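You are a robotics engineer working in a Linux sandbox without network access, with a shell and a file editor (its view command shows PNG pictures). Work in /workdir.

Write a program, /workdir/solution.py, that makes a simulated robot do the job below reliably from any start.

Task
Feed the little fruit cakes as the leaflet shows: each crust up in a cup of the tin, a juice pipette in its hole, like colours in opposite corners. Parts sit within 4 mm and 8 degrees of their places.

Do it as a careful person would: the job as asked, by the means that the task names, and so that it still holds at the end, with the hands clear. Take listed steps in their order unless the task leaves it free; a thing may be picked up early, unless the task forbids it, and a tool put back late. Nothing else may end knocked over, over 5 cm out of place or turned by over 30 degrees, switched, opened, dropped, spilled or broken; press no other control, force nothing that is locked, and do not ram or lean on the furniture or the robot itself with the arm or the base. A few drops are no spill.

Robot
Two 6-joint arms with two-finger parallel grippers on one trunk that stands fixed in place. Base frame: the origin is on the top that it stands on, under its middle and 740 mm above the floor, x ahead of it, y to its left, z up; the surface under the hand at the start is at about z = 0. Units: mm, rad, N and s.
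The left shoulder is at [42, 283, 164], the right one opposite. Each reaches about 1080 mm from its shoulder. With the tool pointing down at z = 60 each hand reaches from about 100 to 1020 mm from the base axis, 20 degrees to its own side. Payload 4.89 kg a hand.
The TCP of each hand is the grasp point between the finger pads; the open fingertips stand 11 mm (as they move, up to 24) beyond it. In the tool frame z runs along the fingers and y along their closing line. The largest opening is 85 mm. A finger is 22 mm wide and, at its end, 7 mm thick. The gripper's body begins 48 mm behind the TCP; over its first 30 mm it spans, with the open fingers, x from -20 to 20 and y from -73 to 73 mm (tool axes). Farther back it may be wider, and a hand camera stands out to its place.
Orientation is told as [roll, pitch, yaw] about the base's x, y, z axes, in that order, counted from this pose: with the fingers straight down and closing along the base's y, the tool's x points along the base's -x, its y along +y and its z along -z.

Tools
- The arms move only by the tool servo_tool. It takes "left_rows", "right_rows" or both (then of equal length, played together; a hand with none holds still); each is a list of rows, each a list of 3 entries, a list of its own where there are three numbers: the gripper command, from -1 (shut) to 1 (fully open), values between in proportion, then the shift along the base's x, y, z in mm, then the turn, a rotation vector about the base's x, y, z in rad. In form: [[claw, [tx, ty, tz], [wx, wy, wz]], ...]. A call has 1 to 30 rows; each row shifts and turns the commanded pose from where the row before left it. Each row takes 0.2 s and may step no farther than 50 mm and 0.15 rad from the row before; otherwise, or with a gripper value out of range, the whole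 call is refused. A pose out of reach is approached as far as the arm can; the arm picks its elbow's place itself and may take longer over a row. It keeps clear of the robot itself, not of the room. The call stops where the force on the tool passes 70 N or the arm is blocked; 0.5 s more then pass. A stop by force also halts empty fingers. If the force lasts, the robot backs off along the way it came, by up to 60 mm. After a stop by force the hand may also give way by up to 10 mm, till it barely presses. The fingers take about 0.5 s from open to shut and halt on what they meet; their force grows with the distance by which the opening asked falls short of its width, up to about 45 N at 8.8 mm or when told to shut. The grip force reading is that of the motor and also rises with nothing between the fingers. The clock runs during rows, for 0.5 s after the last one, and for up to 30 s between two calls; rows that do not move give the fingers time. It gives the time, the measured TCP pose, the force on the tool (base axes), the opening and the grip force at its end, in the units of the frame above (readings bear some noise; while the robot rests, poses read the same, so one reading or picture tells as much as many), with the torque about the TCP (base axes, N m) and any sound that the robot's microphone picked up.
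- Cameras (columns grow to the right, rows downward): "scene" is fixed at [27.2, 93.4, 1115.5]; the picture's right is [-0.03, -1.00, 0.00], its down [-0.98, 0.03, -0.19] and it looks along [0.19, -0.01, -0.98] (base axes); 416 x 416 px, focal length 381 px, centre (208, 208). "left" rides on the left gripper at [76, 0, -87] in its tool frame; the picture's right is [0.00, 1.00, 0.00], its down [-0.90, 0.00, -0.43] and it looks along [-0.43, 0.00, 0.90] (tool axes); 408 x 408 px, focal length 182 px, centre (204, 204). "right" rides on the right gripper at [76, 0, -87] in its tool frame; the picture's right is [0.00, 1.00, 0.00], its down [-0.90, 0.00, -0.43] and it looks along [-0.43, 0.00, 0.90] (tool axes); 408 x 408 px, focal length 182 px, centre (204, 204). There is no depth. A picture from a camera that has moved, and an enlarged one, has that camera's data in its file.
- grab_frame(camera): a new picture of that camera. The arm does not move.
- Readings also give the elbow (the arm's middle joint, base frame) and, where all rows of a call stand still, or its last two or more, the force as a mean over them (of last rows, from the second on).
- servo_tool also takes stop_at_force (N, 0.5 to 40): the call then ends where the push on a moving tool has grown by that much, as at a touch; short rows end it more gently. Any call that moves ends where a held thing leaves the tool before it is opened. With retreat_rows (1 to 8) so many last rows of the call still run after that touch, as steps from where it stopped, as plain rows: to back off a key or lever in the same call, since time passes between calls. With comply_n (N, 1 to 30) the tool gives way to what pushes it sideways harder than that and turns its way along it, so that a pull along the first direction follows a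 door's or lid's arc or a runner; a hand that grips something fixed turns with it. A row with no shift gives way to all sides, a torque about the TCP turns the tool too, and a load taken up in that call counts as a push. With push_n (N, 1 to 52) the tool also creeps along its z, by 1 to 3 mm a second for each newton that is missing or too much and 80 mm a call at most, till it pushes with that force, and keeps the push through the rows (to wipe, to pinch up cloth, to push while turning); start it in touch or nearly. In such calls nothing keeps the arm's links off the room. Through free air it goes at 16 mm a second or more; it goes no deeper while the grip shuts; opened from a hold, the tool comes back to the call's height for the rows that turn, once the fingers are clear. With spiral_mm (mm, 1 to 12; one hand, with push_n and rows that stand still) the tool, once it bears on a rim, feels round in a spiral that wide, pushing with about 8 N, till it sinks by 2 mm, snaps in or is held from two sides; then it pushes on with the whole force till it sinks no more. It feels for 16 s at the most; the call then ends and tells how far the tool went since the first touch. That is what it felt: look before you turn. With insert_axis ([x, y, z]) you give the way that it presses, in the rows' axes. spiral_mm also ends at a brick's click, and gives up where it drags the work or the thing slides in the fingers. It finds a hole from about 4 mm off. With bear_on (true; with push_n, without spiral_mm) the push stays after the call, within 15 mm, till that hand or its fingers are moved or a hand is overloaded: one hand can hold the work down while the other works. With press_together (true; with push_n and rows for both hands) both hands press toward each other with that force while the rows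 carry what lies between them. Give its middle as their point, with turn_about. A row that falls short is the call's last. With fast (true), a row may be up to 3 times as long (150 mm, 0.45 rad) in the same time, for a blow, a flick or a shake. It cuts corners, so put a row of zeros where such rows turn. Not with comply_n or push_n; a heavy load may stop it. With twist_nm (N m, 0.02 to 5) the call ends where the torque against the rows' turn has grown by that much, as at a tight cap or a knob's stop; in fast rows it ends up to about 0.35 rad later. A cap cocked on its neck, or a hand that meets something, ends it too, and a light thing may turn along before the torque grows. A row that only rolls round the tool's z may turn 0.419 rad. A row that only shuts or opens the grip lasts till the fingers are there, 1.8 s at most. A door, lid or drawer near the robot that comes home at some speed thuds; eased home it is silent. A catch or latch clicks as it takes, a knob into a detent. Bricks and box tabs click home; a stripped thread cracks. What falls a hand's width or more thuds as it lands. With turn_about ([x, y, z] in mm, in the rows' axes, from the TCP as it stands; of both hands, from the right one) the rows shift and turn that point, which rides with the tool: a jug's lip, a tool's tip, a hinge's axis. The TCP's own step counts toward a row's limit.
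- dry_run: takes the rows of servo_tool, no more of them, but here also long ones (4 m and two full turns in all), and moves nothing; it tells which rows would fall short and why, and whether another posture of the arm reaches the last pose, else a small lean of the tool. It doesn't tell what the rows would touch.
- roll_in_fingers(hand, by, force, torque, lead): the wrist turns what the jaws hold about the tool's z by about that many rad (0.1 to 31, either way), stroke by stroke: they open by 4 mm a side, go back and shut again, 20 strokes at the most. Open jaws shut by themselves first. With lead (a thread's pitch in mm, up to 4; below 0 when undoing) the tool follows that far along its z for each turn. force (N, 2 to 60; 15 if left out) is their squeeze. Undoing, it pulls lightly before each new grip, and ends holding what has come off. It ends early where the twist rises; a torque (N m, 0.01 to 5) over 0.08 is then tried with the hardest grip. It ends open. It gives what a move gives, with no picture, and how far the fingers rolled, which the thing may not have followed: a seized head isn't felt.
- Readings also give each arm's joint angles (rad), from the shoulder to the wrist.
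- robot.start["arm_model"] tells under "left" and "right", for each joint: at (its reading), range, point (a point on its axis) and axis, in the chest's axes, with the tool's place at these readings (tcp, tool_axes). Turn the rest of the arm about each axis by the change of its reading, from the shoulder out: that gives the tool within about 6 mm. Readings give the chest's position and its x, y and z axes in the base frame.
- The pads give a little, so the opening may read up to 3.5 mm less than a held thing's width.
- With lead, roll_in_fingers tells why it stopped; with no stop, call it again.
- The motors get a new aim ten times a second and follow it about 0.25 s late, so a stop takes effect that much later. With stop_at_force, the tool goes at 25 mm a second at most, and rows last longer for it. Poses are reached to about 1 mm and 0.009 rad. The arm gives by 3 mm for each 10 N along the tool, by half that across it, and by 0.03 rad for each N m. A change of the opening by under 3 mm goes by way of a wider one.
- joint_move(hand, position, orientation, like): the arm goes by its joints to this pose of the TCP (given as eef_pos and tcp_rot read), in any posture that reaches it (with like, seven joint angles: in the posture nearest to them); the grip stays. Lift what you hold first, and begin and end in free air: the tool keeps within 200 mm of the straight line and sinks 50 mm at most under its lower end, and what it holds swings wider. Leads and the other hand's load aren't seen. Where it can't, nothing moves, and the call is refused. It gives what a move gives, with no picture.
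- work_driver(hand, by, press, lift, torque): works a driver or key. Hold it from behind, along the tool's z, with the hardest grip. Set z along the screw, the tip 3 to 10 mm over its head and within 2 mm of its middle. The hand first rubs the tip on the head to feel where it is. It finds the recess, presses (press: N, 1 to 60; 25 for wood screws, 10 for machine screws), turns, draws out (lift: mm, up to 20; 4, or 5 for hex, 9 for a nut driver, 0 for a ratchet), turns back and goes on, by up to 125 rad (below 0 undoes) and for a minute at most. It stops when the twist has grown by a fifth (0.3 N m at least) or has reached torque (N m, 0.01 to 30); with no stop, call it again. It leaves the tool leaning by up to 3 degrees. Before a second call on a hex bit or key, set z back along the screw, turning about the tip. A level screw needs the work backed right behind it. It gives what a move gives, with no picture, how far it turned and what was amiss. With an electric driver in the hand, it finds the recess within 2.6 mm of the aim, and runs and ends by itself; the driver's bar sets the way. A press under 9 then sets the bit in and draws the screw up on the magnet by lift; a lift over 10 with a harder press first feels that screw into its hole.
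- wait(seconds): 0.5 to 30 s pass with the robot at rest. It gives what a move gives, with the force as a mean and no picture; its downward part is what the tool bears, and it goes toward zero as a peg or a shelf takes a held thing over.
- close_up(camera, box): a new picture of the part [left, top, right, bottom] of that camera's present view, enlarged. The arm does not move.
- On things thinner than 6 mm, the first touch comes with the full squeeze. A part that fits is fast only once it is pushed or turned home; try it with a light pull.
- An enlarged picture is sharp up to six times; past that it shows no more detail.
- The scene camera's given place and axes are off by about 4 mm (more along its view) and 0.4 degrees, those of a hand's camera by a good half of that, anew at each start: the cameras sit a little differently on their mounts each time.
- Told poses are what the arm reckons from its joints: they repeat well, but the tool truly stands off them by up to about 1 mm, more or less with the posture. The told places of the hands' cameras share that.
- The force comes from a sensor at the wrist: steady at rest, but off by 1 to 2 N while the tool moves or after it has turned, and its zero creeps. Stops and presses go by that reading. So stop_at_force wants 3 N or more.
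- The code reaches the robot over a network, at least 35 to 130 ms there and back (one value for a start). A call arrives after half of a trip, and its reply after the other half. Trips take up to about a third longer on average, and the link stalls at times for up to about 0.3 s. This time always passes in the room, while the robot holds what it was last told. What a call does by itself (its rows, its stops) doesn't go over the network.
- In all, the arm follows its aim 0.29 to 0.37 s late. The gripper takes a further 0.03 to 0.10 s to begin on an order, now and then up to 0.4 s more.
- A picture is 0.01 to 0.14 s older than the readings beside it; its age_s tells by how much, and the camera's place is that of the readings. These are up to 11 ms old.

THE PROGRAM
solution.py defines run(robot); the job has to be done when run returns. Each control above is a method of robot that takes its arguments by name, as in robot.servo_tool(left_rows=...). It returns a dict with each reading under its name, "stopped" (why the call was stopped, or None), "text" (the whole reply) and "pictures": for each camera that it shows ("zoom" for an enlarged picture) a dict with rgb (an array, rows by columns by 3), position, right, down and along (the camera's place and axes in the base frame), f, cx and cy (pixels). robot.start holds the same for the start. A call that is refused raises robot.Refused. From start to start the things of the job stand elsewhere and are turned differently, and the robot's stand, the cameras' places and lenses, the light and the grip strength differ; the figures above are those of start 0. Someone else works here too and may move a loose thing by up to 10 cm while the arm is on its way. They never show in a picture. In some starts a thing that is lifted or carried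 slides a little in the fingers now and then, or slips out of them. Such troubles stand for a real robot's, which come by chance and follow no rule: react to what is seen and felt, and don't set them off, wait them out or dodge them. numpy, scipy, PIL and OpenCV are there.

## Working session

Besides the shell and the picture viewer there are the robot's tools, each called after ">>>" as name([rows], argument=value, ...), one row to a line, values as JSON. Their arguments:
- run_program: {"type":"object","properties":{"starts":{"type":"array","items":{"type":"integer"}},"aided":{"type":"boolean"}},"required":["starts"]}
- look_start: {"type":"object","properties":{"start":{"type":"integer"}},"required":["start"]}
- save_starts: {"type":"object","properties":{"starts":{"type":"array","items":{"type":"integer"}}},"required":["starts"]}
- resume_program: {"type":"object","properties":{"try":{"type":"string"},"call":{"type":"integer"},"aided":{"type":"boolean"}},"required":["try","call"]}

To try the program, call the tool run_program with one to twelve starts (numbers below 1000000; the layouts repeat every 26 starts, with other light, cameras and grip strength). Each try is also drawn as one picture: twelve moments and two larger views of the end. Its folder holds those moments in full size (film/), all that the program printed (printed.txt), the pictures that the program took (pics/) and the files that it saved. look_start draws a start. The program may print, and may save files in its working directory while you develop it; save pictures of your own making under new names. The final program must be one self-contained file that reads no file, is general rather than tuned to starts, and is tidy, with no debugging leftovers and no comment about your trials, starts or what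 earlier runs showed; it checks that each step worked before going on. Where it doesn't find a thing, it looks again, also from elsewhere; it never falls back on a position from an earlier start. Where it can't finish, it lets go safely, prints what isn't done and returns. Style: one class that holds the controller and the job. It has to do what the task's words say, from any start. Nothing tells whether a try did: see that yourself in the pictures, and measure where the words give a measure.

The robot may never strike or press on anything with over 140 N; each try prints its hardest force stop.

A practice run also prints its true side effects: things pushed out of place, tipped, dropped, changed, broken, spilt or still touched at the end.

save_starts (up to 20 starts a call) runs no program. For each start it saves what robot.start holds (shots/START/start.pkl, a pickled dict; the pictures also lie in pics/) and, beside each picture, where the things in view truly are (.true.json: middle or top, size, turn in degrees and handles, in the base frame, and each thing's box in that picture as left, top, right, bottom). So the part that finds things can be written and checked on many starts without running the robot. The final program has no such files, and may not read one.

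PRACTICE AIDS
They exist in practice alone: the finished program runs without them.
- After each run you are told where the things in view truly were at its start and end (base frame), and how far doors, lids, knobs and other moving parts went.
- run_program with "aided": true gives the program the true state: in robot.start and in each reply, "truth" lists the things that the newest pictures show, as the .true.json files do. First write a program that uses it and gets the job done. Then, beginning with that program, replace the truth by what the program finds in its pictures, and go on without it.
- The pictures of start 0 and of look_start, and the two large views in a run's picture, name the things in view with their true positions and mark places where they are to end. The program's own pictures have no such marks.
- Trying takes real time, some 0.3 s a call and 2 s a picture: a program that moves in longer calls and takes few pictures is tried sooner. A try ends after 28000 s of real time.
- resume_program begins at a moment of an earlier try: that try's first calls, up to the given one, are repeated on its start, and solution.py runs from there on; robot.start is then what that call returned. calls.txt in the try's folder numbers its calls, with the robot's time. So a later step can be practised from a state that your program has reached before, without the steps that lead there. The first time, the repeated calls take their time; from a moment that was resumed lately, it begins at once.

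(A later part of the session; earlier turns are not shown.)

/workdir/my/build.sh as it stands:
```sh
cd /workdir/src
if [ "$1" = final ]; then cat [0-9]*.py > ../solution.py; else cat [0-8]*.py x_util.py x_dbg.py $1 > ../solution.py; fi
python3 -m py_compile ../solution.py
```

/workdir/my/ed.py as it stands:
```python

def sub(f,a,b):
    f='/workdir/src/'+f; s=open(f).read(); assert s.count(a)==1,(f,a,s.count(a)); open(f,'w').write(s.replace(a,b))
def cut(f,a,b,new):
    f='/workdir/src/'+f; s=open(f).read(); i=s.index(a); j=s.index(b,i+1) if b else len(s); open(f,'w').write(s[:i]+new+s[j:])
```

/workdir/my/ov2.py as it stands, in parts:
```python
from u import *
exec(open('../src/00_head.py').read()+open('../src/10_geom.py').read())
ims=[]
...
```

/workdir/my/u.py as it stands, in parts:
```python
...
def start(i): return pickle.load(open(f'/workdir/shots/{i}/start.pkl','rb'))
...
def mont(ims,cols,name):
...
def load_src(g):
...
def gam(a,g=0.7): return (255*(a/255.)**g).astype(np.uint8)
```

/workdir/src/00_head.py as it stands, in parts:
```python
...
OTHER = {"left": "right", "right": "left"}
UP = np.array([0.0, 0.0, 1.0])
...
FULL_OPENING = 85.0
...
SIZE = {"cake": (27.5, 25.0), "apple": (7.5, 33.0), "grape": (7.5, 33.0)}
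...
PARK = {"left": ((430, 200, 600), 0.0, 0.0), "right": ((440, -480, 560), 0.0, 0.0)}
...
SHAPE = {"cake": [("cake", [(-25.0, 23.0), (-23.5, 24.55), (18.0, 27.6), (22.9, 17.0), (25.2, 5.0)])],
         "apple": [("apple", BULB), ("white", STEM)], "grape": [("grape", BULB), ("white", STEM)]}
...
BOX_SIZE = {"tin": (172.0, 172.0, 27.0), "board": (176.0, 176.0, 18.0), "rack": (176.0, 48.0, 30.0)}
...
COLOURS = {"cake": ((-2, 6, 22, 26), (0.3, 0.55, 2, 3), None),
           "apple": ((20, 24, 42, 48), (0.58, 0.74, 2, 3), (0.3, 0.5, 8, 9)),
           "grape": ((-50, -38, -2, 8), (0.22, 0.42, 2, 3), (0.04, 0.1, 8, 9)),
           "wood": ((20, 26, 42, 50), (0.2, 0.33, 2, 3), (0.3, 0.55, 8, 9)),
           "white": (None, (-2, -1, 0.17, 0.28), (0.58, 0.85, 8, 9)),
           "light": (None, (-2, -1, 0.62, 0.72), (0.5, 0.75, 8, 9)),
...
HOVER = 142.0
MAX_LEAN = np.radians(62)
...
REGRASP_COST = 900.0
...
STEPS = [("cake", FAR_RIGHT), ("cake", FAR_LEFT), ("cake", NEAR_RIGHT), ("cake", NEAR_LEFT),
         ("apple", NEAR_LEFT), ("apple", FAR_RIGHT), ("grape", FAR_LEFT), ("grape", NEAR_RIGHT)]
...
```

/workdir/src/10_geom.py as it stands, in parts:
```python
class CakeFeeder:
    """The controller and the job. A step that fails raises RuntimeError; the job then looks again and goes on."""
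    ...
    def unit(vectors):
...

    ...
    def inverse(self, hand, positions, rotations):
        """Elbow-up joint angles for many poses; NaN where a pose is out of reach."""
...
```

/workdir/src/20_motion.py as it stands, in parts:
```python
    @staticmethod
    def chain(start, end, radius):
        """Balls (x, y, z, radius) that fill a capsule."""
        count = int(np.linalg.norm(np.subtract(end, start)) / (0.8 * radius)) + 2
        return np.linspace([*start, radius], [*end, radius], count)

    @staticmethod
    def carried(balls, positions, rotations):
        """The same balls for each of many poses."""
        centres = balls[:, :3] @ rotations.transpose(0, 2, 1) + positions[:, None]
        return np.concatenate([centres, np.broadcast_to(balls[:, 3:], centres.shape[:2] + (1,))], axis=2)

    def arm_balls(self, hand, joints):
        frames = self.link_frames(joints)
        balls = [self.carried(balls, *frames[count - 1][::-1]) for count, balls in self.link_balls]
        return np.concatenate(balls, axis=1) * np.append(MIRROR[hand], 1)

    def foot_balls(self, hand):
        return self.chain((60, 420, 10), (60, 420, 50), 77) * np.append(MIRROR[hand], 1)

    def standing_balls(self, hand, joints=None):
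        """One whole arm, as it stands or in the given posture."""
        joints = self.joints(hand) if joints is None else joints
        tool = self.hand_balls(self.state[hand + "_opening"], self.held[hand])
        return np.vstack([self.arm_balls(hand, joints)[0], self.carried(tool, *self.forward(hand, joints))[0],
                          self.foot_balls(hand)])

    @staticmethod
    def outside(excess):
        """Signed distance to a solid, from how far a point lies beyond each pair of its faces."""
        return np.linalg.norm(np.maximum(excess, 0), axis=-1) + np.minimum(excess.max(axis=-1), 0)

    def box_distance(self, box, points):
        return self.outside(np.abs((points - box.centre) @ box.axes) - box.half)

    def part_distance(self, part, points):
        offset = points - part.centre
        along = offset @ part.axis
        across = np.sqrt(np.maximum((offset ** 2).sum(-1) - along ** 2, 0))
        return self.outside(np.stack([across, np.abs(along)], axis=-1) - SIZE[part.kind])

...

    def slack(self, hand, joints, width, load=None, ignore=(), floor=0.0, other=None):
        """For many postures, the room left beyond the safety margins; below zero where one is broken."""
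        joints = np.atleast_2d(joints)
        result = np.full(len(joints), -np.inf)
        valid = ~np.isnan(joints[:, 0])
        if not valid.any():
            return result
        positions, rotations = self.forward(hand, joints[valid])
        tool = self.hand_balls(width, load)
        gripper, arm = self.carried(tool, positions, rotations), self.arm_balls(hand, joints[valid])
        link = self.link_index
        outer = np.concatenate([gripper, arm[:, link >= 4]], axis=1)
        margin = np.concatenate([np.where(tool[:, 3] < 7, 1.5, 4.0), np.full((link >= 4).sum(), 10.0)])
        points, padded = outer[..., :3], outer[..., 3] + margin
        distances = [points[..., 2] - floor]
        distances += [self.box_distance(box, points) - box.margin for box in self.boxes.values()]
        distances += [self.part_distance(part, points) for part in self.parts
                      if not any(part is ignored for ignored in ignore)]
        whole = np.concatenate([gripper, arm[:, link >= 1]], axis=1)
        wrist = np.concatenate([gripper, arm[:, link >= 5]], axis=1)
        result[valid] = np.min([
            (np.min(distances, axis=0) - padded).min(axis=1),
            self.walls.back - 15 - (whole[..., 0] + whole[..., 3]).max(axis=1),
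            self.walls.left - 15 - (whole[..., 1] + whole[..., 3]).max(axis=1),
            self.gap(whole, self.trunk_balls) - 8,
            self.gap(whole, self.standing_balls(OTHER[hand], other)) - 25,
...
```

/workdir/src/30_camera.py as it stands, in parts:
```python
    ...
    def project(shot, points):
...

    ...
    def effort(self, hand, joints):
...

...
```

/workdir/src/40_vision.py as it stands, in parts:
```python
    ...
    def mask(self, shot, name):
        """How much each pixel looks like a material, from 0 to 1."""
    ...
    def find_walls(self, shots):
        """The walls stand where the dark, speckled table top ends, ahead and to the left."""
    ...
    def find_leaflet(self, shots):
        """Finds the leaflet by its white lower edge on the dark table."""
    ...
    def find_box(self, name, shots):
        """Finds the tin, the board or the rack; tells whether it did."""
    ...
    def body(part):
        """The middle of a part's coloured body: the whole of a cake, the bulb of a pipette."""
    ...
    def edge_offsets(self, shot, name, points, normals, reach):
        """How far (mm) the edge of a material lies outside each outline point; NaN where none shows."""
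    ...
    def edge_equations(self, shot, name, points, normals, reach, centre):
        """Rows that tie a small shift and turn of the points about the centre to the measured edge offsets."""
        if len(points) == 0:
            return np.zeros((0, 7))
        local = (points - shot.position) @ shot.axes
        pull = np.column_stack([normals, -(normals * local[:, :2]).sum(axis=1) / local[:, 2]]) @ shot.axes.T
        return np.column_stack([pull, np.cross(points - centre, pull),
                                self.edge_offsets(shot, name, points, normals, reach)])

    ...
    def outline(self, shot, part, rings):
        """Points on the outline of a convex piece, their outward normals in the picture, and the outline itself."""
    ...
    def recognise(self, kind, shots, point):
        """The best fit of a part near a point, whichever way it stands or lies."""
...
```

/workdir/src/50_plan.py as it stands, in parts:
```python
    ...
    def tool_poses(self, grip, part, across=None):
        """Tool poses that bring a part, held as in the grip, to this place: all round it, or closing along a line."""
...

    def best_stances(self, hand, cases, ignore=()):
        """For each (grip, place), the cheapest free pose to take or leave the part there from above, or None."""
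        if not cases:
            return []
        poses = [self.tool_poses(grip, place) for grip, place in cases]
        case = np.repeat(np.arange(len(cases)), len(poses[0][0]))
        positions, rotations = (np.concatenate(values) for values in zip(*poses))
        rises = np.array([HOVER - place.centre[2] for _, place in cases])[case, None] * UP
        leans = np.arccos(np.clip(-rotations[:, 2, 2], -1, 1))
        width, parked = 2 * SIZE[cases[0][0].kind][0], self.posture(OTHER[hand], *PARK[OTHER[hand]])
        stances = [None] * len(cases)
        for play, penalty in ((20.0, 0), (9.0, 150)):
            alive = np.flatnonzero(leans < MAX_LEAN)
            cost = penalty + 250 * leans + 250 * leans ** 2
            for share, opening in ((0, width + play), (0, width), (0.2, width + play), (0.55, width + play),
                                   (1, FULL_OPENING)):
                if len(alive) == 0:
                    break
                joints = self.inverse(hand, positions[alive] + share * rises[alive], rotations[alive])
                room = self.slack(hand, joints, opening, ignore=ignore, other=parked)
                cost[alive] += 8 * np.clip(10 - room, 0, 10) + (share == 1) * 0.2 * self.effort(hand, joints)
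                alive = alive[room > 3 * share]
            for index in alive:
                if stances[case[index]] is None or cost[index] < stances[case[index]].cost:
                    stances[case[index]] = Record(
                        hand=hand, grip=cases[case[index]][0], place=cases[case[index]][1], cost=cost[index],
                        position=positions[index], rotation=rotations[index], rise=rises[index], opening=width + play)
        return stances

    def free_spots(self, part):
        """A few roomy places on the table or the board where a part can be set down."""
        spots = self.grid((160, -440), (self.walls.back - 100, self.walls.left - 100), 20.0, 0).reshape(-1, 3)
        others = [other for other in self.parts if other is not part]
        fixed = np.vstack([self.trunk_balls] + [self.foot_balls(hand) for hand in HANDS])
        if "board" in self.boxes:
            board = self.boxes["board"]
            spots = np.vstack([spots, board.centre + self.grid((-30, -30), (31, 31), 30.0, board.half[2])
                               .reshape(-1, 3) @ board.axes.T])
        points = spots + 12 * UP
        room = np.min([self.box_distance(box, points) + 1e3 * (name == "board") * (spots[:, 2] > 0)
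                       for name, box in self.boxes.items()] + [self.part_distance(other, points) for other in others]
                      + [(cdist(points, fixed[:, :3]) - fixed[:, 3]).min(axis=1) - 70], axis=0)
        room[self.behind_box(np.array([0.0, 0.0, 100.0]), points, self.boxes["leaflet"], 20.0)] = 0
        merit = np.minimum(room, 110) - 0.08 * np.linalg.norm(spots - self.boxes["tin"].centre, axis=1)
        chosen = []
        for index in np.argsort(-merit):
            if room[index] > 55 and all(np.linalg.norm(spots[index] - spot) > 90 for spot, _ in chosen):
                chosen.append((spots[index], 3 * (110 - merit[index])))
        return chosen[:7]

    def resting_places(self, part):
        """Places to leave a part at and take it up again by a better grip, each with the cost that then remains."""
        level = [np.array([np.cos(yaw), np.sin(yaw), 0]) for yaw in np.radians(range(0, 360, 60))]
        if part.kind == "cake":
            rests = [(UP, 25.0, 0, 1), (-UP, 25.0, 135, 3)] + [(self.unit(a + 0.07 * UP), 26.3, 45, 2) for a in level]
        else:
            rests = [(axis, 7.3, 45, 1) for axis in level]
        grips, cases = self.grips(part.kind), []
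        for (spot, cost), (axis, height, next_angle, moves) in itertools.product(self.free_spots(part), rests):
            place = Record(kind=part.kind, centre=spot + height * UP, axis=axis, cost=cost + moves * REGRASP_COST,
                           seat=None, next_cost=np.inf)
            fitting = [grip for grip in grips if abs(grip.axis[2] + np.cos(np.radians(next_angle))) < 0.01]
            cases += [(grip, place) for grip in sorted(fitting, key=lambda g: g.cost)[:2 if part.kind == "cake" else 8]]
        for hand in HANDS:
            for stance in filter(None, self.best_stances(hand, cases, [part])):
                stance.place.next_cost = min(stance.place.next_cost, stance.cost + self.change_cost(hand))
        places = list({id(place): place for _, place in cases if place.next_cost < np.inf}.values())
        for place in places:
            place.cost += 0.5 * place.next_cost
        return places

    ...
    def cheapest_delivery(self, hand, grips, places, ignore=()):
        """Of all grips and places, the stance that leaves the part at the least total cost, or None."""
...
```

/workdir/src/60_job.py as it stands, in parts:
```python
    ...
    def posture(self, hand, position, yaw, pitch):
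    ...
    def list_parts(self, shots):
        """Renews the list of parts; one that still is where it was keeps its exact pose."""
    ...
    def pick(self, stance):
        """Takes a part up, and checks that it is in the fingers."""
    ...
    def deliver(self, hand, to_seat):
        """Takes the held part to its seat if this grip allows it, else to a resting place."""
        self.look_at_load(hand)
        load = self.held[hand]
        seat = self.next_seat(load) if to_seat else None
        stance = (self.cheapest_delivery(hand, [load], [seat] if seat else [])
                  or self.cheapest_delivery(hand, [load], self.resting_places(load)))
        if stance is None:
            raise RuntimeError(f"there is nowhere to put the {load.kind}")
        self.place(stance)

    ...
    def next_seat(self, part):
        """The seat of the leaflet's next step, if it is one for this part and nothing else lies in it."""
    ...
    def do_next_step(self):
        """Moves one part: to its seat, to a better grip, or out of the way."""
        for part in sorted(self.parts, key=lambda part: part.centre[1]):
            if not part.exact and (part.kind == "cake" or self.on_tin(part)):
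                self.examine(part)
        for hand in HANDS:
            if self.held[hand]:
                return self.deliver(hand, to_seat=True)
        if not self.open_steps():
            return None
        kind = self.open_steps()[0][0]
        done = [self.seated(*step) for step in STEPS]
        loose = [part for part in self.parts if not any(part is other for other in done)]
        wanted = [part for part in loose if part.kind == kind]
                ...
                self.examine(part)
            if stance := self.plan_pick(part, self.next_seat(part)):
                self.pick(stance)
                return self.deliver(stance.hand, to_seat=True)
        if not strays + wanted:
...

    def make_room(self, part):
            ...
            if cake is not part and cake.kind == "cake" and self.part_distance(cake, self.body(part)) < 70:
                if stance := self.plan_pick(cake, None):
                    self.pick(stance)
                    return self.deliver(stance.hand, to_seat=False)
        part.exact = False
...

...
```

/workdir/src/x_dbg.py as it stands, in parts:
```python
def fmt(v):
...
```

```bash
cd /workdir/my; cat > t8a.py <<'E'
from u import *
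import time,sys
load_src(globals()); exec(open('../src/x_dbg.py').read())
D=pickle.load(open('D.pkl','rb')); W={}
for i,o in D.items():
    c=CakeFeeder(Record(start=start(i%26))); S=o['survey']; t=time.time()
    for s in S+[s for p,Z in o['parts'] for s in Z]: s.masks={}
    c.find_walls(S); c.find_leaflet(S); c.list_parts(S); r=[c.find_box(n,S) for n in BOX_SIZE]; t1=time.time()-t
    t=time.time()
    c.parts=[c.recognise(p.kind,Z,c.body(p)+[4,-3,8]) for p,Z in o['parts'] if len(Z)>1]
    W[i]=(c.walls,c.boxes,c.parts)
    print(i,c.walls.back,c.walls.left,r,'%.1fs %.1fs'%(t1,time.time()-t),len(c.parts),' '.join('%.2f'%p.quality for p in c.parts),flush=True)
    for s in S+[s for p,Z in o['parts'] for s in Z]: s.masks={}
pickle.dump(W,open('W.pkl','wb'))
print(o.keys()); print(o['T'])
E
timeout 500 python3 t8a.py
```

```text
26 750.0 718.0 [True, True, True] 5.1s 3.1s 6 0.89 0.65 0.95 0.90 0.89 0.87
29 698.0 614.0 [True, True, True] 4.7s 4.1s 6 0.84 0.53 0.82 0.84 0.82 0.72
31 742.0 562.0 [True, True, True] 5.8s 3.2s 6 0.88 0.80 0.95 0.92 0.93 0.88
32 746.0 562.0 [True, True, True] 4.4s 3.4s 6 0.89 0.62 0.93 0.94 0.89 0.97
36 746.0 662.0 [True, True, True] 5.1s 3.2s 6 0.89 0.58 0.88 0.86 0.96 0.90
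37 698.0 662.0 [True, True, True] 4.8s 3.2s 6 0.81 0.59 0.90 0.91 0.92 0.94
39 746.0 666.0 [True, True, True] 4.7s 3.3s 6 0.88 0.60 0.92 0.87 0.96 0.93
41 694.0 618.0 [True, True, True] 4.5s 2.6s 6 0.83 0.71 0.90 0.91 0.79 0.86
42 746.0 666.0 [True, True, True] 4.7s 3.0s 6 0.87 0.53 0.87 0.88 0.79 0.97
44 742.0 662.0 [True, True, True] 7.0s 3.1s 6 0.59 0.80 0.88 0.92 0.85 0.91
45 678.0 614.0 [True, True, True] 4.2s 2.7s 6 0.80 0.59 0.91 0.83 0.85 0.86
48 702.0 766.0 [True, True, True] 5.1s 2.8s 6 0.87 0.60 0.91 0.91 0.93 0.92
dict_keys(['truth', 'survey', 'T', 'cal', 'parts', 'mount'])
[{'name': 'four cup tin', 'centre': [270.0, 165.0, 14.0], 'size': [172.0, 172.0, 27.0], 'yaw': -85.0, 'tilt': 0, 'foot_top_z': [0.0, 27.0]}, {'name': 'little fruit cake', 'centre': [187.0, 581.0, 26.0], 'size': [55.0, 55.0, 50.0], 'yaw': -135.0, 'tilt': 86, 'foot_top_z': [-4.0, 57.0]}, {'name': 'apple juice pipette', 'centre': [186.0, 7.0, 37.0], 'size': [15.0, 15.0, 66.0], 'yaw': -101.0, 'tilt': 2, 'foot_top_z': [4.0, 70.0]}, {'name': 'little fruit cake', 'centre': [137.0, 316.0, 25.0], 'size': [55.0, 55.0, 50.0], 'yaw': 173.0, 'tilt': 0, 'foot_top_z': [0.0, 50.0]}, {'name': 'grape juice pipette', 'centre': [230.0, -1.0, 37.0], 'size': [15.0, 15.0, 66.0], 'yaw': -101.0, 'tilt': 2, 'foot_top_z': [4.0, 70.0]}, {'name': 'little fruit cake', 'centre': [121.0, 215.0, 25.0], 'size': [55.0, 55.0, 50.0], 'yaw': -98.0, 'tilt': 0, 'foot_top_z': [0.0, 50.0]}, {'name': 'apple juice pipette', 'centre': [317.0, -17.0, 37.0], 'size': [15.0, 15.0, 66.0], 'yaw': -101.0, 'tilt': 2, 'foot_top_z': [4.0, 70.0]}, {'name': 'little fruit cake', 'centre': [343.0, 464.0, 43.0], 'size': [55.0, 55.0, 50.0], 'yaw': 54.0, 'tilt': 0, 'foot_top_z': [18.0, 68.0]}, {'name': 'grape juice pipette', 'centre': [273.0, -9.0, 37.0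], 'size': [15.0, 15.0, 66.0], 'yaw': -101.0, 'tilt': 2, 'foot_top_z': [4.0, 70.0]}, {'name': 'cake feeding leaflet', 'centre': [546.0, 205.0, 133.0], 'size': [420.0, 193.0, 265.0], 'yaw': -88.0, 'tilt': 0, 'foot_top_z': [0.0, 265.0]}, {'name': 'cooling board', 'centre': [286.0, 402.0, 9.0], 'size': [176.0, 176.0, 18.0], 'yaw': -92.0, 'tilt': 0, 'foot_top_z': [0.0, 18.0]}, {'name': 'pipette rack', 'centre': [252.0, -5.0, 15.0], 'size': [48.0, 176.0, 30.0], 'yaw': -101.0, 'tilt': 0, 'foot_top_z': [0.0, 30.0]}]
```

```bash
cd /workdir/my; cat > e1.py <<'E'
from ed import *
cut('50_plan.py','    def best_stances','    def free_spots','''    @staticmethod
    def lean_cost(lean):
        return np.where(lean < MAX_LEAN, 250 * (lean + lean ** 2), np.inf)

    def stance(self, hand, grip, place, cost=0.0):
        """A hand that takes or leaves a part at one place. Its cost is an estimate till its pose is settled."""
        lean = abs(np.arccos(np.clip(-grip.axis[2], -1, 1)) - np.arccos(np.clip(place.axis[2], -1, 1)))
        return Record(hand=hand, grip=grip, place=place, fixed_cost=cost, cost=cost + 60 + float(self.lean_cost(lean)),
                      settled=False)

    def settle(self, stance, ignore):
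        """Gives a stance its cheapest pose that is free all the way down, and the true cost."""
        hand, width = stance.hand, 2 * SIZE[stance.grip.kind][0]
        parked = self.posture(OTHER[hand], *PARK[OTHER[hand]])
        positions, rotations = self.tool_poses(stance.grip, stance.place)
        rises = UP - rotations[:, :, 1] * rotations[:, 2:, 1]
        rises *= (HOVER - stance.place.centre[2]) / np.maximum(rises[:, 2:], 0.1)
        stance.settled, stance.cost = True, np.inf
        for play, penalty in ((20.0, 0), (9.0, 150)):
            cost = (stance.fixed_cost + penalty + self.lean_cost(np.arccos(np.clip(-rotations[:, 2, 2], -1, 1)))
                    + 0.2 * self.effort(hand, self.inverse(hand, positions + rises, rotations)))
            alive = np.flatnonzero(cost < stance.cost)
            for share, opening in ((0, width + play), (0, width), (0.2, width + play), (0.55, width + play),
                                   (1, FULL_OPENING)):
                if len(alive):
                    joints = self.inverse(hand, positions[alive] + share * rises[alive], rotations[alive])
                    room = self.slack(hand, joints, opening, ignore=ignore, other=parked)
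                    cost[alive] += 8 * np.clip(10 - room, 0, 10)
                    alive = alive[(room > 3 * share) & (cost[alive] < stance.cost)]
            if len(alive):
                best = alive[cost[alive].argmin()]
                vars(stance).update(cost=cost[best], position=positions[best], rotation=rotations[best],
                                    rise=rises[best], opening=width + play)

    def cheapest(self, plans, ignore=None):
        """The cheapest plan, a list of stances, that can be carried out; or None."""
        def total(plan):
            return sum(stance.cost for stance in plan)

        best, limit = None, np.inf
        for plan in sorted(plans, key=total):
            for stance in plan:
                if not stance.settled and total(plan) < limit:
                    self.settle(stance, ignore)
            if total(plan) < limit:
                best, limit = plan, total(plan)
        return best

''')
cut('50_plan.py','    def resting_places',None,'''    def regrasps(self, part):
        """Stances that take a part up from a resting place by a better grip; each bears the cost that remains."""
        level = [np.array([np.cos(yaw), np.sin(yaw), 0]) for yaw in np.radians(range(0, 360, 60))]
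        if part.kind == "cake":
            rests = [(UP, 25.0, 0, 1), (-UP, 25.0, 135, 3)] + [(self.unit(a + 0.07 * UP), 26.3, 45, 2) for a in level]
        else:
            rests = [(axis, 7.3, 45, 1) for axis in level]
        grips, spots, stances = sorted(self.grips(part.kind), key=lambda grip: grip.cost), self.free_spots(part), []
        for axis, height, angle, moves in rests:
            fitting = [grip for grip in grips if abs(grip.axis[2] + np.cos(np.radians(angle))) < 0.01]
            for spot, cost in spots:
                place = Record(kind=part.kind, centre=spot + height * UP, axis=axis, seat=None)
                stances += [self.stance(hand, grip, place, cost + moves * REGRASP_COST + self.change_cost(hand))
                            for hand in HANDS for grip in fitting[:2 if part.kind == "cake" else 8]]
        return stances

    def change_cost(self, hand):
        return 150 * (hand != self.active) + 200 * (hand not in self.calibrated)

    def deliveries(self, hand, grip, seat, regrasps):
        """Plans that leave a part, held in this grip, at its seat or at a resting place."""
        plans, puts = [[self.stance(hand, grip, seat)]] if seat else [], {}
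        for regrasp in regrasps:
            if id(regrasp.place) not in puts:
                puts[id(regrasp.place)] = self.stance(hand, grip, regrasp.place)
            plans.append([puts[id(regrasp.place)], regrasp])
        return [plan for plan in plans if plan[0].cost < np.inf]

    def plan_pick(self, part, seat):
        """A plan that takes a part to its seat, or else to a resting place; or None."""
        picks = [self.stance(hand, grip, part, grip.cost + self.change_cost(hand))
                 for hand in HANDS for grip in self.grips(part.kind)]

        def best(seat, regrasps):
            return self.cheapest([[pick] + plan for pick in picks if pick.cost < np.inf
                                  for plan in self.deliveries(pick.hand, pick.grip, seat, regrasps)], part)

        return best(seat, []) or best(None, self.regrasps(part))
''')
sub('20_motion.py','ignore=(), floor','ignore=None, floor')
sub('20_motion.py','''for part in self.parts
                      if not any(part is ignored for ignored in ignore)]''','for part in self.parts if part is not ignore]')
sub('60_job.py','''        stance = (self.cheapest_delivery(hand, [load], [seat] if seat else [])
                  or self.cheapest_delivery(hand, [load], self.resting_places(load)))
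        if stance is None:
            raise RuntimeError(f"there is nowhere to put the {load.kind}")
        self.place(stance)''','''        plan = (self.cheapest(self.deliveries(hand, load, seat, []))
                or self.cheapest(self.deliveries(hand, load, None, self.regrasps(load))))
        if plan is None:
            raise RuntimeError(f"there is nowhere to put the {load.kind}")
        self.place(plan[0])''')
sub('60_job.py','''            if stance := self.plan_pick(part, self.next_seat(part)):
                self.pick(stance)
                return self.deliver(stance.hand, to_seat=True)''','''            if plan := self.plan_pick(part, self.next_seat(part)):
                self.pick(plan[0])
                return self.deliver(plan[0].hand, to_seat=True)''')
sub('60_job.py','''                if stance := self.plan_pick(cake, None):
                    self.pick(stance)
                    return self.deliver(stance.hand, to_seat=False)''','''                if plan := self.plan_pick(cake, None):
                    self.pick(plan[0])
                    return self.deliver(plan[0].hand, to_seat=False)''')
E
python3 e1.py; cat > t8.py <<'E'
from u import *
import time,sys
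load_src(globals()); exec(open('../src/x_dbg.py').read())
W=pickle.load(open('W.pkl','rb'))
for i,w in W.items():
    c=CakeFeeder(Record(start=start(i%26))); c.walls,c.boxes,c.parts=w
    for h in HANDS: c.state[h+'_joint angles']=np.insert(c.posture(h,*PARK[h]),2,0)
    c.calibrated={'left'}
    print(i,end=': ')
    for p,(k,cup) in zip(c.parts[::-1],STEPS):
        seat=c.seat('cake',cup)
        if p.kind!='cake': seat.kind=p.kind; seat.centre=seat.centre+28*UP
        t=time.time(); s=c.plan_pick(p,seat)
        L=lambda v:np.degrees(np.arccos(min(1,-v.rotation[2,2])))
        print('%s%d'%(p.kind[0],np.degrees(np.arccos(p.axis[2]))),'NONE' if s is None else '%s%d>%d%s'%(s[0].hand[0].upper(),L(s[0]),L(s[1]),'' if s[1].place.seat else '@%d,%d/%.0f'%(*s[1].place.centre[:2],s[1].place.axis[2])),'(%.1fs)'%(time.time()-t),end=' | ',flush=True)
    print()
E
timeout 550 python3 t8.py
```

```text
26: c85 L29>59@420,-140/1 (1.6s) | c26 L26>0 (1.8s) | c85 L25>59@291,339/1 (1.4s) | c0 L0>0 (0.7s) | g4 L4>0 (0.3s) | a1 L1>0 (0.3s) | 
29: c26 L24>44 (1.6s) | c0 L0>0 (0.3s) | c0 L45>45 (1.4s) | c1 L13>14 (0.9s) | g11 L11>0 (0.7s) | a1 L1>0 (0.3s) | 
31: c25 L11>14 (1.3s) | c0 L15>14 (0.7s) | c0 L0>0 (0.6s) | c0 L0>0 (0.7s) | a1 L1>0 (0.2s) | a1 L1>0 (0.2s) | 
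32: c0 L0>0 (0.5s) | c85 L40>45 (0.9s) | c0 L0>0 (0.5s) | c0 L0>0 (0.5s) | g16 L1>14 (0.5s) | a2 L2>0 (0.2s) | 
36: c179 L0>0@360,-260/-1 (3.6s) | c87 L2>4@360,-260/0 (2.6s) | c0 L0>0 (0.7s) | c0 L0>0 (0.6s) | g6 L6>0 (0.5s) | a1 L1>0 (0.4s) | 
37: c179 L59>36@380,-260/0 (3.7s) | c0 L29>29 (0.9s) | c0 L0>0 (0.5s) | c0 L14>14 (1.1s) | g6 L6>0 (0.5s) | a1 L1>0 (0.3s) | 
39: c0 L0>0 (0.8s) | c0 L0>0 (0.7s) | c0 L0>0 (0.7s) | c0 L0>0 (0.8s) | g15 L0>14 (0.7s) | a1 L1>0 (0.4s) | 
41: c85 L42>45 (1.1s) | c0 L0>0 (0.4s) | c0 L15>14 (1.6s) | c0 L0>0 (0.5s) | g6 L9>14 (0.5s) | a3 L3>0 (0.3s) | 
42: c0 L0>0 (0.9s) | c0 L0>0 (0.4s) | c0 L0>0 (0.8s) | c0 L0>0 (0.7s) | g3 L3>0 (0.5s) | a1 L1>0 (0.4s) | 
44: c0 L14>14 (0.7s) | c84 L5>4@500,-100/0 (1.8s) | c0 L14>14 (0.7s) | c0 L0>0 (0.6s) | a1 L1>0 (0.2s) | g16 L1>14 (0.5s) | 
45: c0 L0>0 (0.5s) | c0 L15>14 (1.0s) | c0 L0>0 (0.7s) | c0 L0>0 (0.5s) | g18 L16>14 (0.7s) | a1 R1>0 (0.8s) | 
48: c85 L25>59 (0.3s) | c0 L0>0 (0.7s) | c0 L44>45 (1.5s) | c0 L15>14 (0.7s) | g4 L4>0 (0.5s) | a2 L2>0 (0.3s) | 
```

```bash
cd /workdir/my; cat > t9.py <<'E'
from u import *
load_src(globals()); exec(open('../src/x_dbg.py').read())
D=pickle.load(open('D.pkl','rb')); W=pickle.load(open('W.pkl','rb')); ims=[]
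for i in (32,39,44,45):
    o=D[i]; c=CakeFeeder(Record(start=start(i%26))); c.walls,c.boxes,c.parts=W[i]
    for s in o['survey']: s.masks={}
    c.mask(o['survey'][0],'white')
    for (p,Z),f in zip(o['parts'],c.parts):
        if p.kind!='grape': continue
        t=min(o['T'],key=lambda t:np.linalg.norm(f.centre-t['centre'])); print(i,fmt(f),t['centre'],t['tilt'])
        for s in Z[:2]:
            s.masks={}
            im=gam(s.rgb).copy(); m=(np.dstack([c.mask(s,'grape'),c.mask(s,'white'),0*c.mask(s,'white')])*255).astype(np.uint8)
            for _,r in SHAPE['grape']: cv2.polylines(im,[c.outline(s,f,r)[2].astype(np.int32)],True,(0,255,0),1)
            u=c.project(s,f.centre+8*UP)
            for a in (im,m): ims.append(cv2.resize(cv2.getRectSubPix(a,(140,140),tuple(map(float,u))),(280,280)))
mont(ims,4,'/tmp/a.png')
E
python3 t9.py
```

```text
32 grape(315.8 -173.8 38.0|-0.16 -0.23 0.96 q0.62) [312.0, -178.0, 37.0] 2
39 grape(296.4 -88.4 38.0|-0.23 -0.14 0.96 q0.60) [291.0, -91.0, 37.0] 2
44 grape(261.3 -117.4 38.9|0.13 0.25 0.96 q0.59) [265.0, -109.0, 37.0] 2
45 grape(188.0 -160.4 38.3|0.30 -0.11 0.95 q0.59) [196.0, -163.0, 37.0] 2
```

View /tmp/a.png

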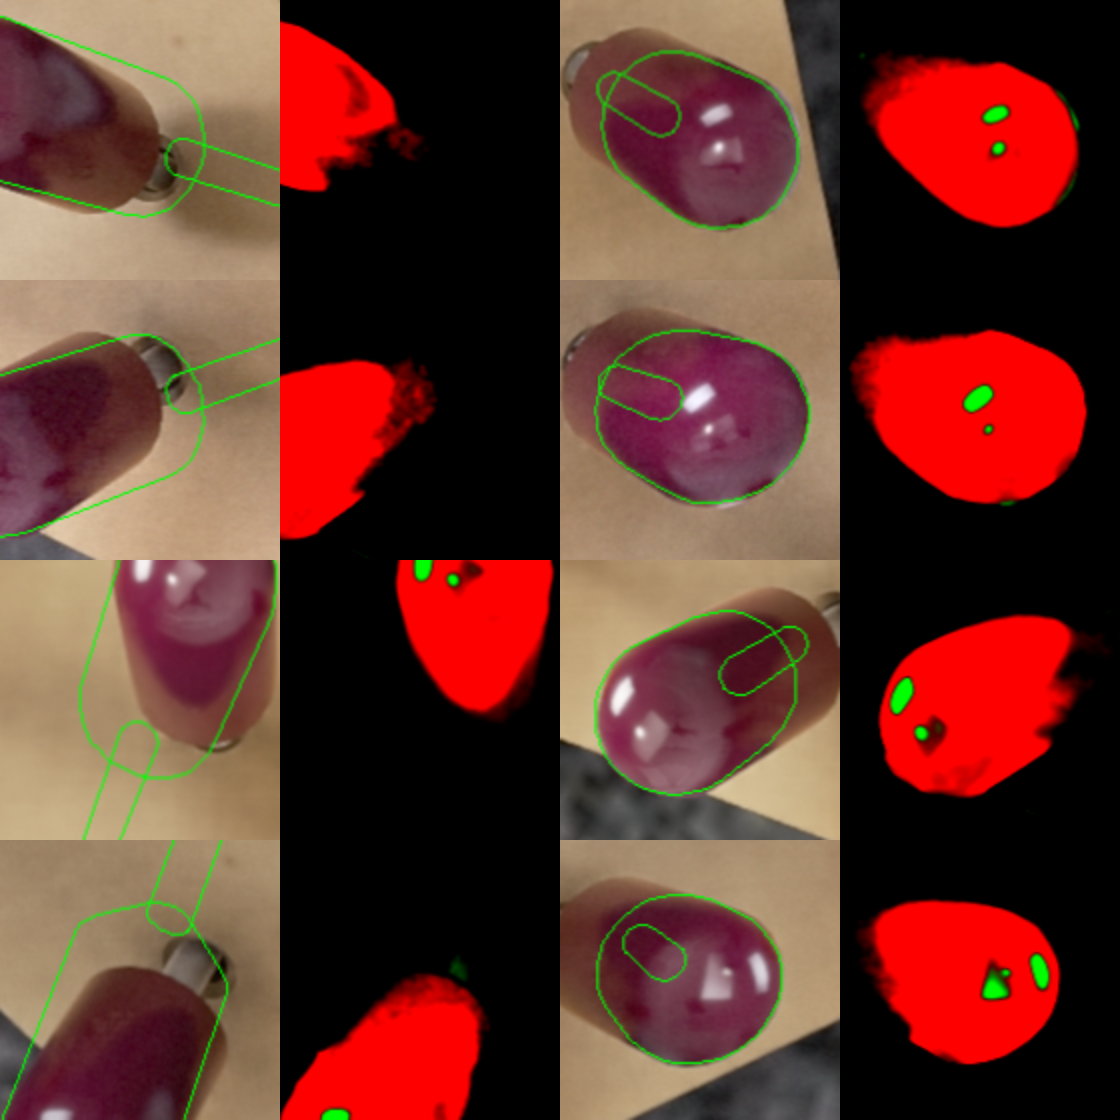

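```bash
cd /workdir/my; cat > t9b.py <<'E'
from u import *
load_src(globals()); exec(open('../src/x_dbg.py').read())
D=pickle.load(open('D.pkl','rb')); W=pickle.load(open('W.pkl','rb')); ims=[]
for i in (32,39,44,45):
    o=D[i]; c=CakeFeeder(Record(start=start(i%26))); c.walls,c.boxes,c.parts=W[i]
    for s in o['survey']: s.masks={}
    c.mask(o['survey'][0],'white')
    for (p,Z),f in zip(o['parts'],c.parts):
        if p.kind!='grape': continue
        s=Z[0]; s.masks={}; u=c.project(s,f.centre+8*UP)
        L=[gam(s.rgb)]
        for k,h in enumerate((14,18,22)):
            COLOURS['w%d'%k]=((-50,-38,h,h+6),(0.22,0.42,2,3),(0.04,0.1,8,9))
            L.append((np.dstack([c.mask(s,'w%d'%k)]*3)*255).astype(np.uint8))
        for a in L: ims.append(cv2.resize(cv2.getRectSubPix(a,(260,260),tuple(map(float,u))),(220,220)))
mont(ims,4,'/tmp/a.png')
E
python3 t9b.py
```

```text
(no output)
```

View /tmp/a.png

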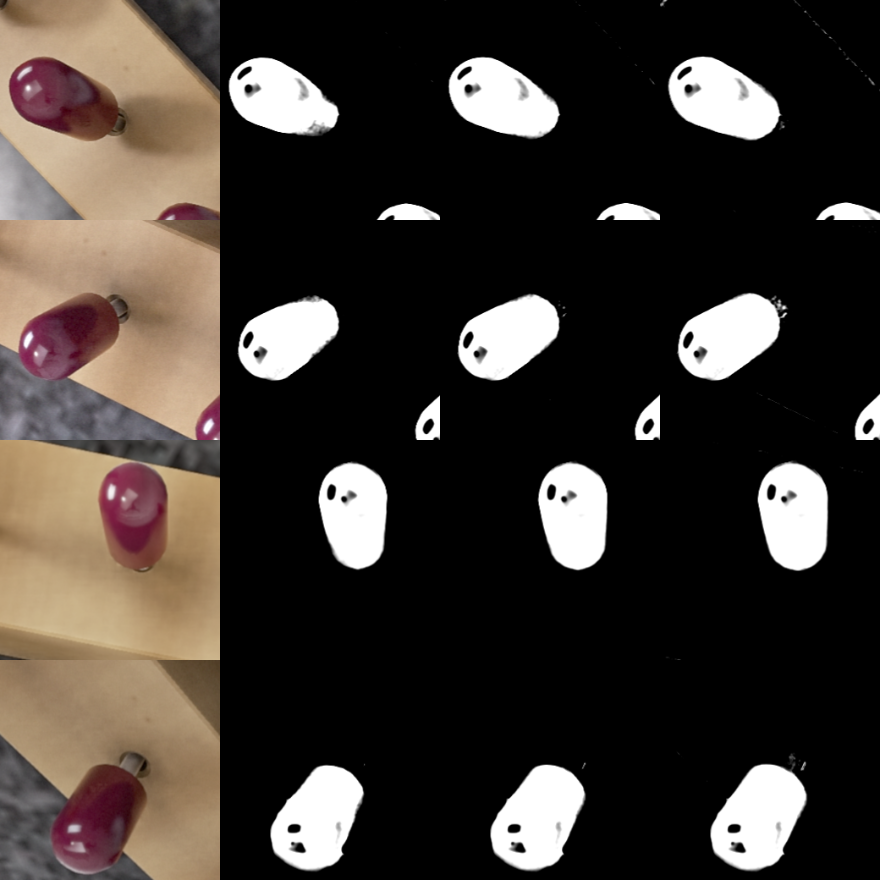

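```bash
cd /workdir/my; cat > e2.py <<'E'
from ed import *
sub('00_head.py','''           "wood":''','''           "grape on wood": ((-50, -38, 19, 25), (0.22, 0.42, 2, 3), (0.04, 0.1, 8, 9)),
           "wood":''')
sub('40_vision.py','''        return np.column_stack([pull, np.cross(points - centre, pull),
                                self.edge_offsets(shot, name, points, normals, reach)])''','''        offsets = self.edge_offsets(shot, name, points, normals, reach)
        if name == "grape":
            # The glossy bulb mirrors what it stands on, which tints its rim.
            rim = self.edge_offsets(shot, "grape on wood", points, normals, reach)
            offsets = np.where(np.isnan(rim), offsets, rim)
        return np.column_stack([pull, np.cross(points - centre, pull), offsets])''')
E
python3 e2.py; cat > t9c.py <<'E'
from u import *
load_src(globals()); exec(open('../src/x_dbg.py').read())
D=pickle.load(open('D.pkl','rb')); W=pickle.load(open('W.pkl','rb')); ims=[]
for i in D:
    o=D[i]; c=CakeFeeder(Record(start=start(i%26))); c.walls,c.boxes,c.parts=W[i]
    for s in o['survey']: s.masks={}
    c.mask(o['survey'][0],'white'); print(i,end=' ')
    for (p,Z) in o['parts']:
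        if p.kind=='cake': continue
        for s in Z: s.masks={}
        f=c.recognise(p.kind,Z,c.body(p)+[4,-3,8])
        t=min(o['T'],key=lambda t:np.linalg.norm(f.centre-t['centre'])); print(p.kind,f.centre-t['centre'],'%.0f/%d q%.2f'%(np.degrees(np.arccos(f.axis[2])),t['tilt'],f.quality),end=' | ')
        for s in Z: s.masks={}
    print()
E
python3 t9c.py; bash build.sh
```

```text
26 apple [ 0.09 -0.42  0.68] 2/2 q0.89 | grape [-0.07 -0.4   0.68] 1/2 q0.88 | 
29 apple [-0.43 -0.1   0.91] 2/2 q0.84 | grape [-0.6  -0.13  1.16] 2/2 q0.76 | 
31 apple [-0.7  -0.54  0.68] 2/2 q0.88 | apple [-0.01 -0.88  1.06] 2/2 q0.80 | 
32 apple [ 0.24 -0.2   0.48] 2/2 q0.89 | grape [-0.13 -1.4   0.17] 1/2 q0.84 | 
36 apple [-1.   -0.85  0.4 ] 2/2 q0.89 | grape [-0.07 -0.47  0.68] 2/2 q0.88 | 
37 apple [-1.83  1.03 -0.26] 1/2 q0.81 | grape [-0.98  0.6   0.45] 2/2 q0.82 | 
39 apple [ 0.84 -0.52  0.33] 1/2 q0.88 | grape [ 0.24 -0.63  0.23] 2/2 q0.89 | 
41 apple [1.57 0.25 0.59] 4/2 q0.83 | grape [ 1.21 -0.01  0.79] 3/2 q0.81 | 
42 apple [-0.73  0.69  0.62] 1/2 q0.87 | grape [-0.4   0.27  1.19] 1/2 q0.84 | 
44 grape [-0.04 -2.    1.16] 1/2 q0.86 | apple [ 0.27 -1.35  1.1 ] 2/2 q0.80 | 
45 apple [-0.03  0.81  0.05] 1/2 q0.80 | grape [-0.32  0.63  0.05] 2/2 q0.80 | 
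48 apple [0.59 0.81 0.58] 2/2 q0.87 | grape [-0.26 -0.19  0.58] 1/2 q0.88 | 
```

>>> run_program(starts=[35,39], aided=true)

```text
start 35: the program ran to its end; ended at 2299 s after 1455 calls; force stops 0; side effects: none; picture: runs/010_start35/film.png
truly, at the start (base frame, mm): four cup tin middle [349.0, 73.0, 14.0], turned -101.0 degrees; little fruit cake middle [176.0, 86.0, 25.0], turned -15.0 degrees; little fruit cake middle [206.0, 435.0, 25.0], turned 132.0 degrees; little fruit cake middle [366.0, 250.0, 33.0], turned -104.0 degrees; apple juice pipette middle [349.0, -136.0, 37.0], turned -114.0 degrees; little fruit cake middle [215.0, 302.0, 43.0], turned 94.0 degrees; grape juice pipette middle [308.0, -119.0, 37.0], turned -114.0 degrees; cake feeding leaflet middle [587.0, 78.0, 133.0], turned -87.0 degrees
truly, at the end (base frame, mm): four cup tin middle [350.0, 73.0, 14.0], turned -101.0 degrees; little fruit cake middle [399.0, 106.0, 27.0], turned -1.0 degrees; apple juice pipette middle [355.0, 174.0, 7.0], turned -93.0 degrees; little fruit cake middle [383.0, 24.0, 27.0], turned -122.0 degrees; grape juice pipette middle [268.0, -101.0, 37.0], turned -114.0 degrees; little fruit cake middle [300.0, 40.0, 27.0], turned -120.0 degrees; apple juice pipette middle [227.0, 5.0, 7.0], turned 159.0 degrees; little fruit cake middle [318.0, 123.0, 27.0], turned -14.0 degrees; grape juice pipette middle [309.0, -119.0, 37.0], turned -114.0 degrees
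Looking again: the apple did not go all the way in.
Looking again: the apple did not go all the way in.
Looking again: the apple did not go all the way in.
Looking again: the apple did not go all the way in.
Looking again: the apple did not go all the way in.
Looking again: the apple did not go all the way in.
Looking again: no apple shows where one was expected.
Looking again: the apple did not go all the way in.
Looking again: the apple did not go all the way in.
Looking again: no apple shows where one was expected.
Looking again: the cake did not go all the way in.
Looking again: the cake did not go all the way in.
Looking again: stopped in row 8 (left hand): the held thing left the tool; the c
Looking again: stopped in row 10 (left hand): the held thing left the tool; the 
Looking again: stopped in row 10 (left hand): the held thing left the tool; the 
Looking again: stopped in row 9 (left hand): the held thing left the tool; the c
Not done: apple in the near left cup, apple in the far right cup, grape in the f

start 39: the program ran to its end; ended at 2609 s after 1565 calls; force stops 0; side effects: feed pipette0 on the floor; picture: runs/010_start39/film.png
truly, at the start (base frame, mm): four cup tin middle [153.0, 93.0, 14.0], turned -87.0 degrees; little fruit cake middle [346.0, 155.0, 25.0], turned 77.0 degrees; apple juice pipette middle [247.0, -101.0, 37.0], turned -78.0 degrees; little fruit cake middle [287.0, 261.0, 43.0], turned 82.0 degrees; grape juice pipette middle [291.0, -91.0, 37.0], turned -78.0 degrees; little fruit cake middle [290.0, 387.0, 43.0], turned 28.0 degrees; apple juice pipette middle [376.0, -71.0, 37.0], turned -78.0 degrees; little fruit cake middle [385.0, 24.0, 25.0], turned -47.0 degrees; grape juice pipette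 middle [333.0, -82.0, 37.0], turned -78.0 degrees; cake feeding leaflet middle [583.0, 58.0, 133.0], turned -102.0 degrees; pipette rack middle [313.0, -86.0, 15.0], turned -78.0 degrees; cooling board middle [240.0, 338.0, 9.0], turned -123.0 degrees
truly, at the end (base frame, mm): four cup tin middle [153.0, 93.0, 14.0], turned -87.0 degrees; little fruit cake middle [192.0, 136.0, 27.0], turned 62.0 degrees; little fruit cake middle [114.0, 48.0, 27.0], turned -10.0 degrees; grape juice pipette middle [290.0, -90.0, 37.0], turned -78.0 degrees; little fruit cake middle [197.0, 53.0, 27.0], turned -47.0 degrees; apple juice pipette middle [484.0, -901.0, 7.0], turned -120.0 degrees; little fruit cake middle [108.0, 132.0, 27.0], turned -106.0 degrees; grape juice pipette middle [333.0, -81.0, 37.0], turned -78.0 degrees
Looking again: the apple did not go all the way in.
Looking again: the apple did not go all the way in.
Looking again: the apple did not go all the way in.
Looking again: the apple did not go all the way in.
Looking again: the apple did not go all the way in.
Looking again: the apple did not go all the way in.
Looking again: no apple shows where one was expected.
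Looking again: the apple did not go all the way in.
Looking again: no loose apple is in sight.
Looking again: no apple shows where one was expected.
Looking again: no apple shows where one was expected.
Looking again: no apple shows where one was expected.
Looking again: no apple shows where one was expected.
Looking again: no apple shows where one was expected.
Looking again: no apple shows where one was expected.
Looking again: no apple shows where one was expected.
Looking again: no apple shows where one was expected.
Looking again: no apple shows where one was expected.
Looking again: no apple shows where one was expected.
Looking again: no apple shows where one was expected.
Looking again: no apple shows where one was expected.
Not done: apple in the near left cup, apple in the far right cup, grape in the f
```

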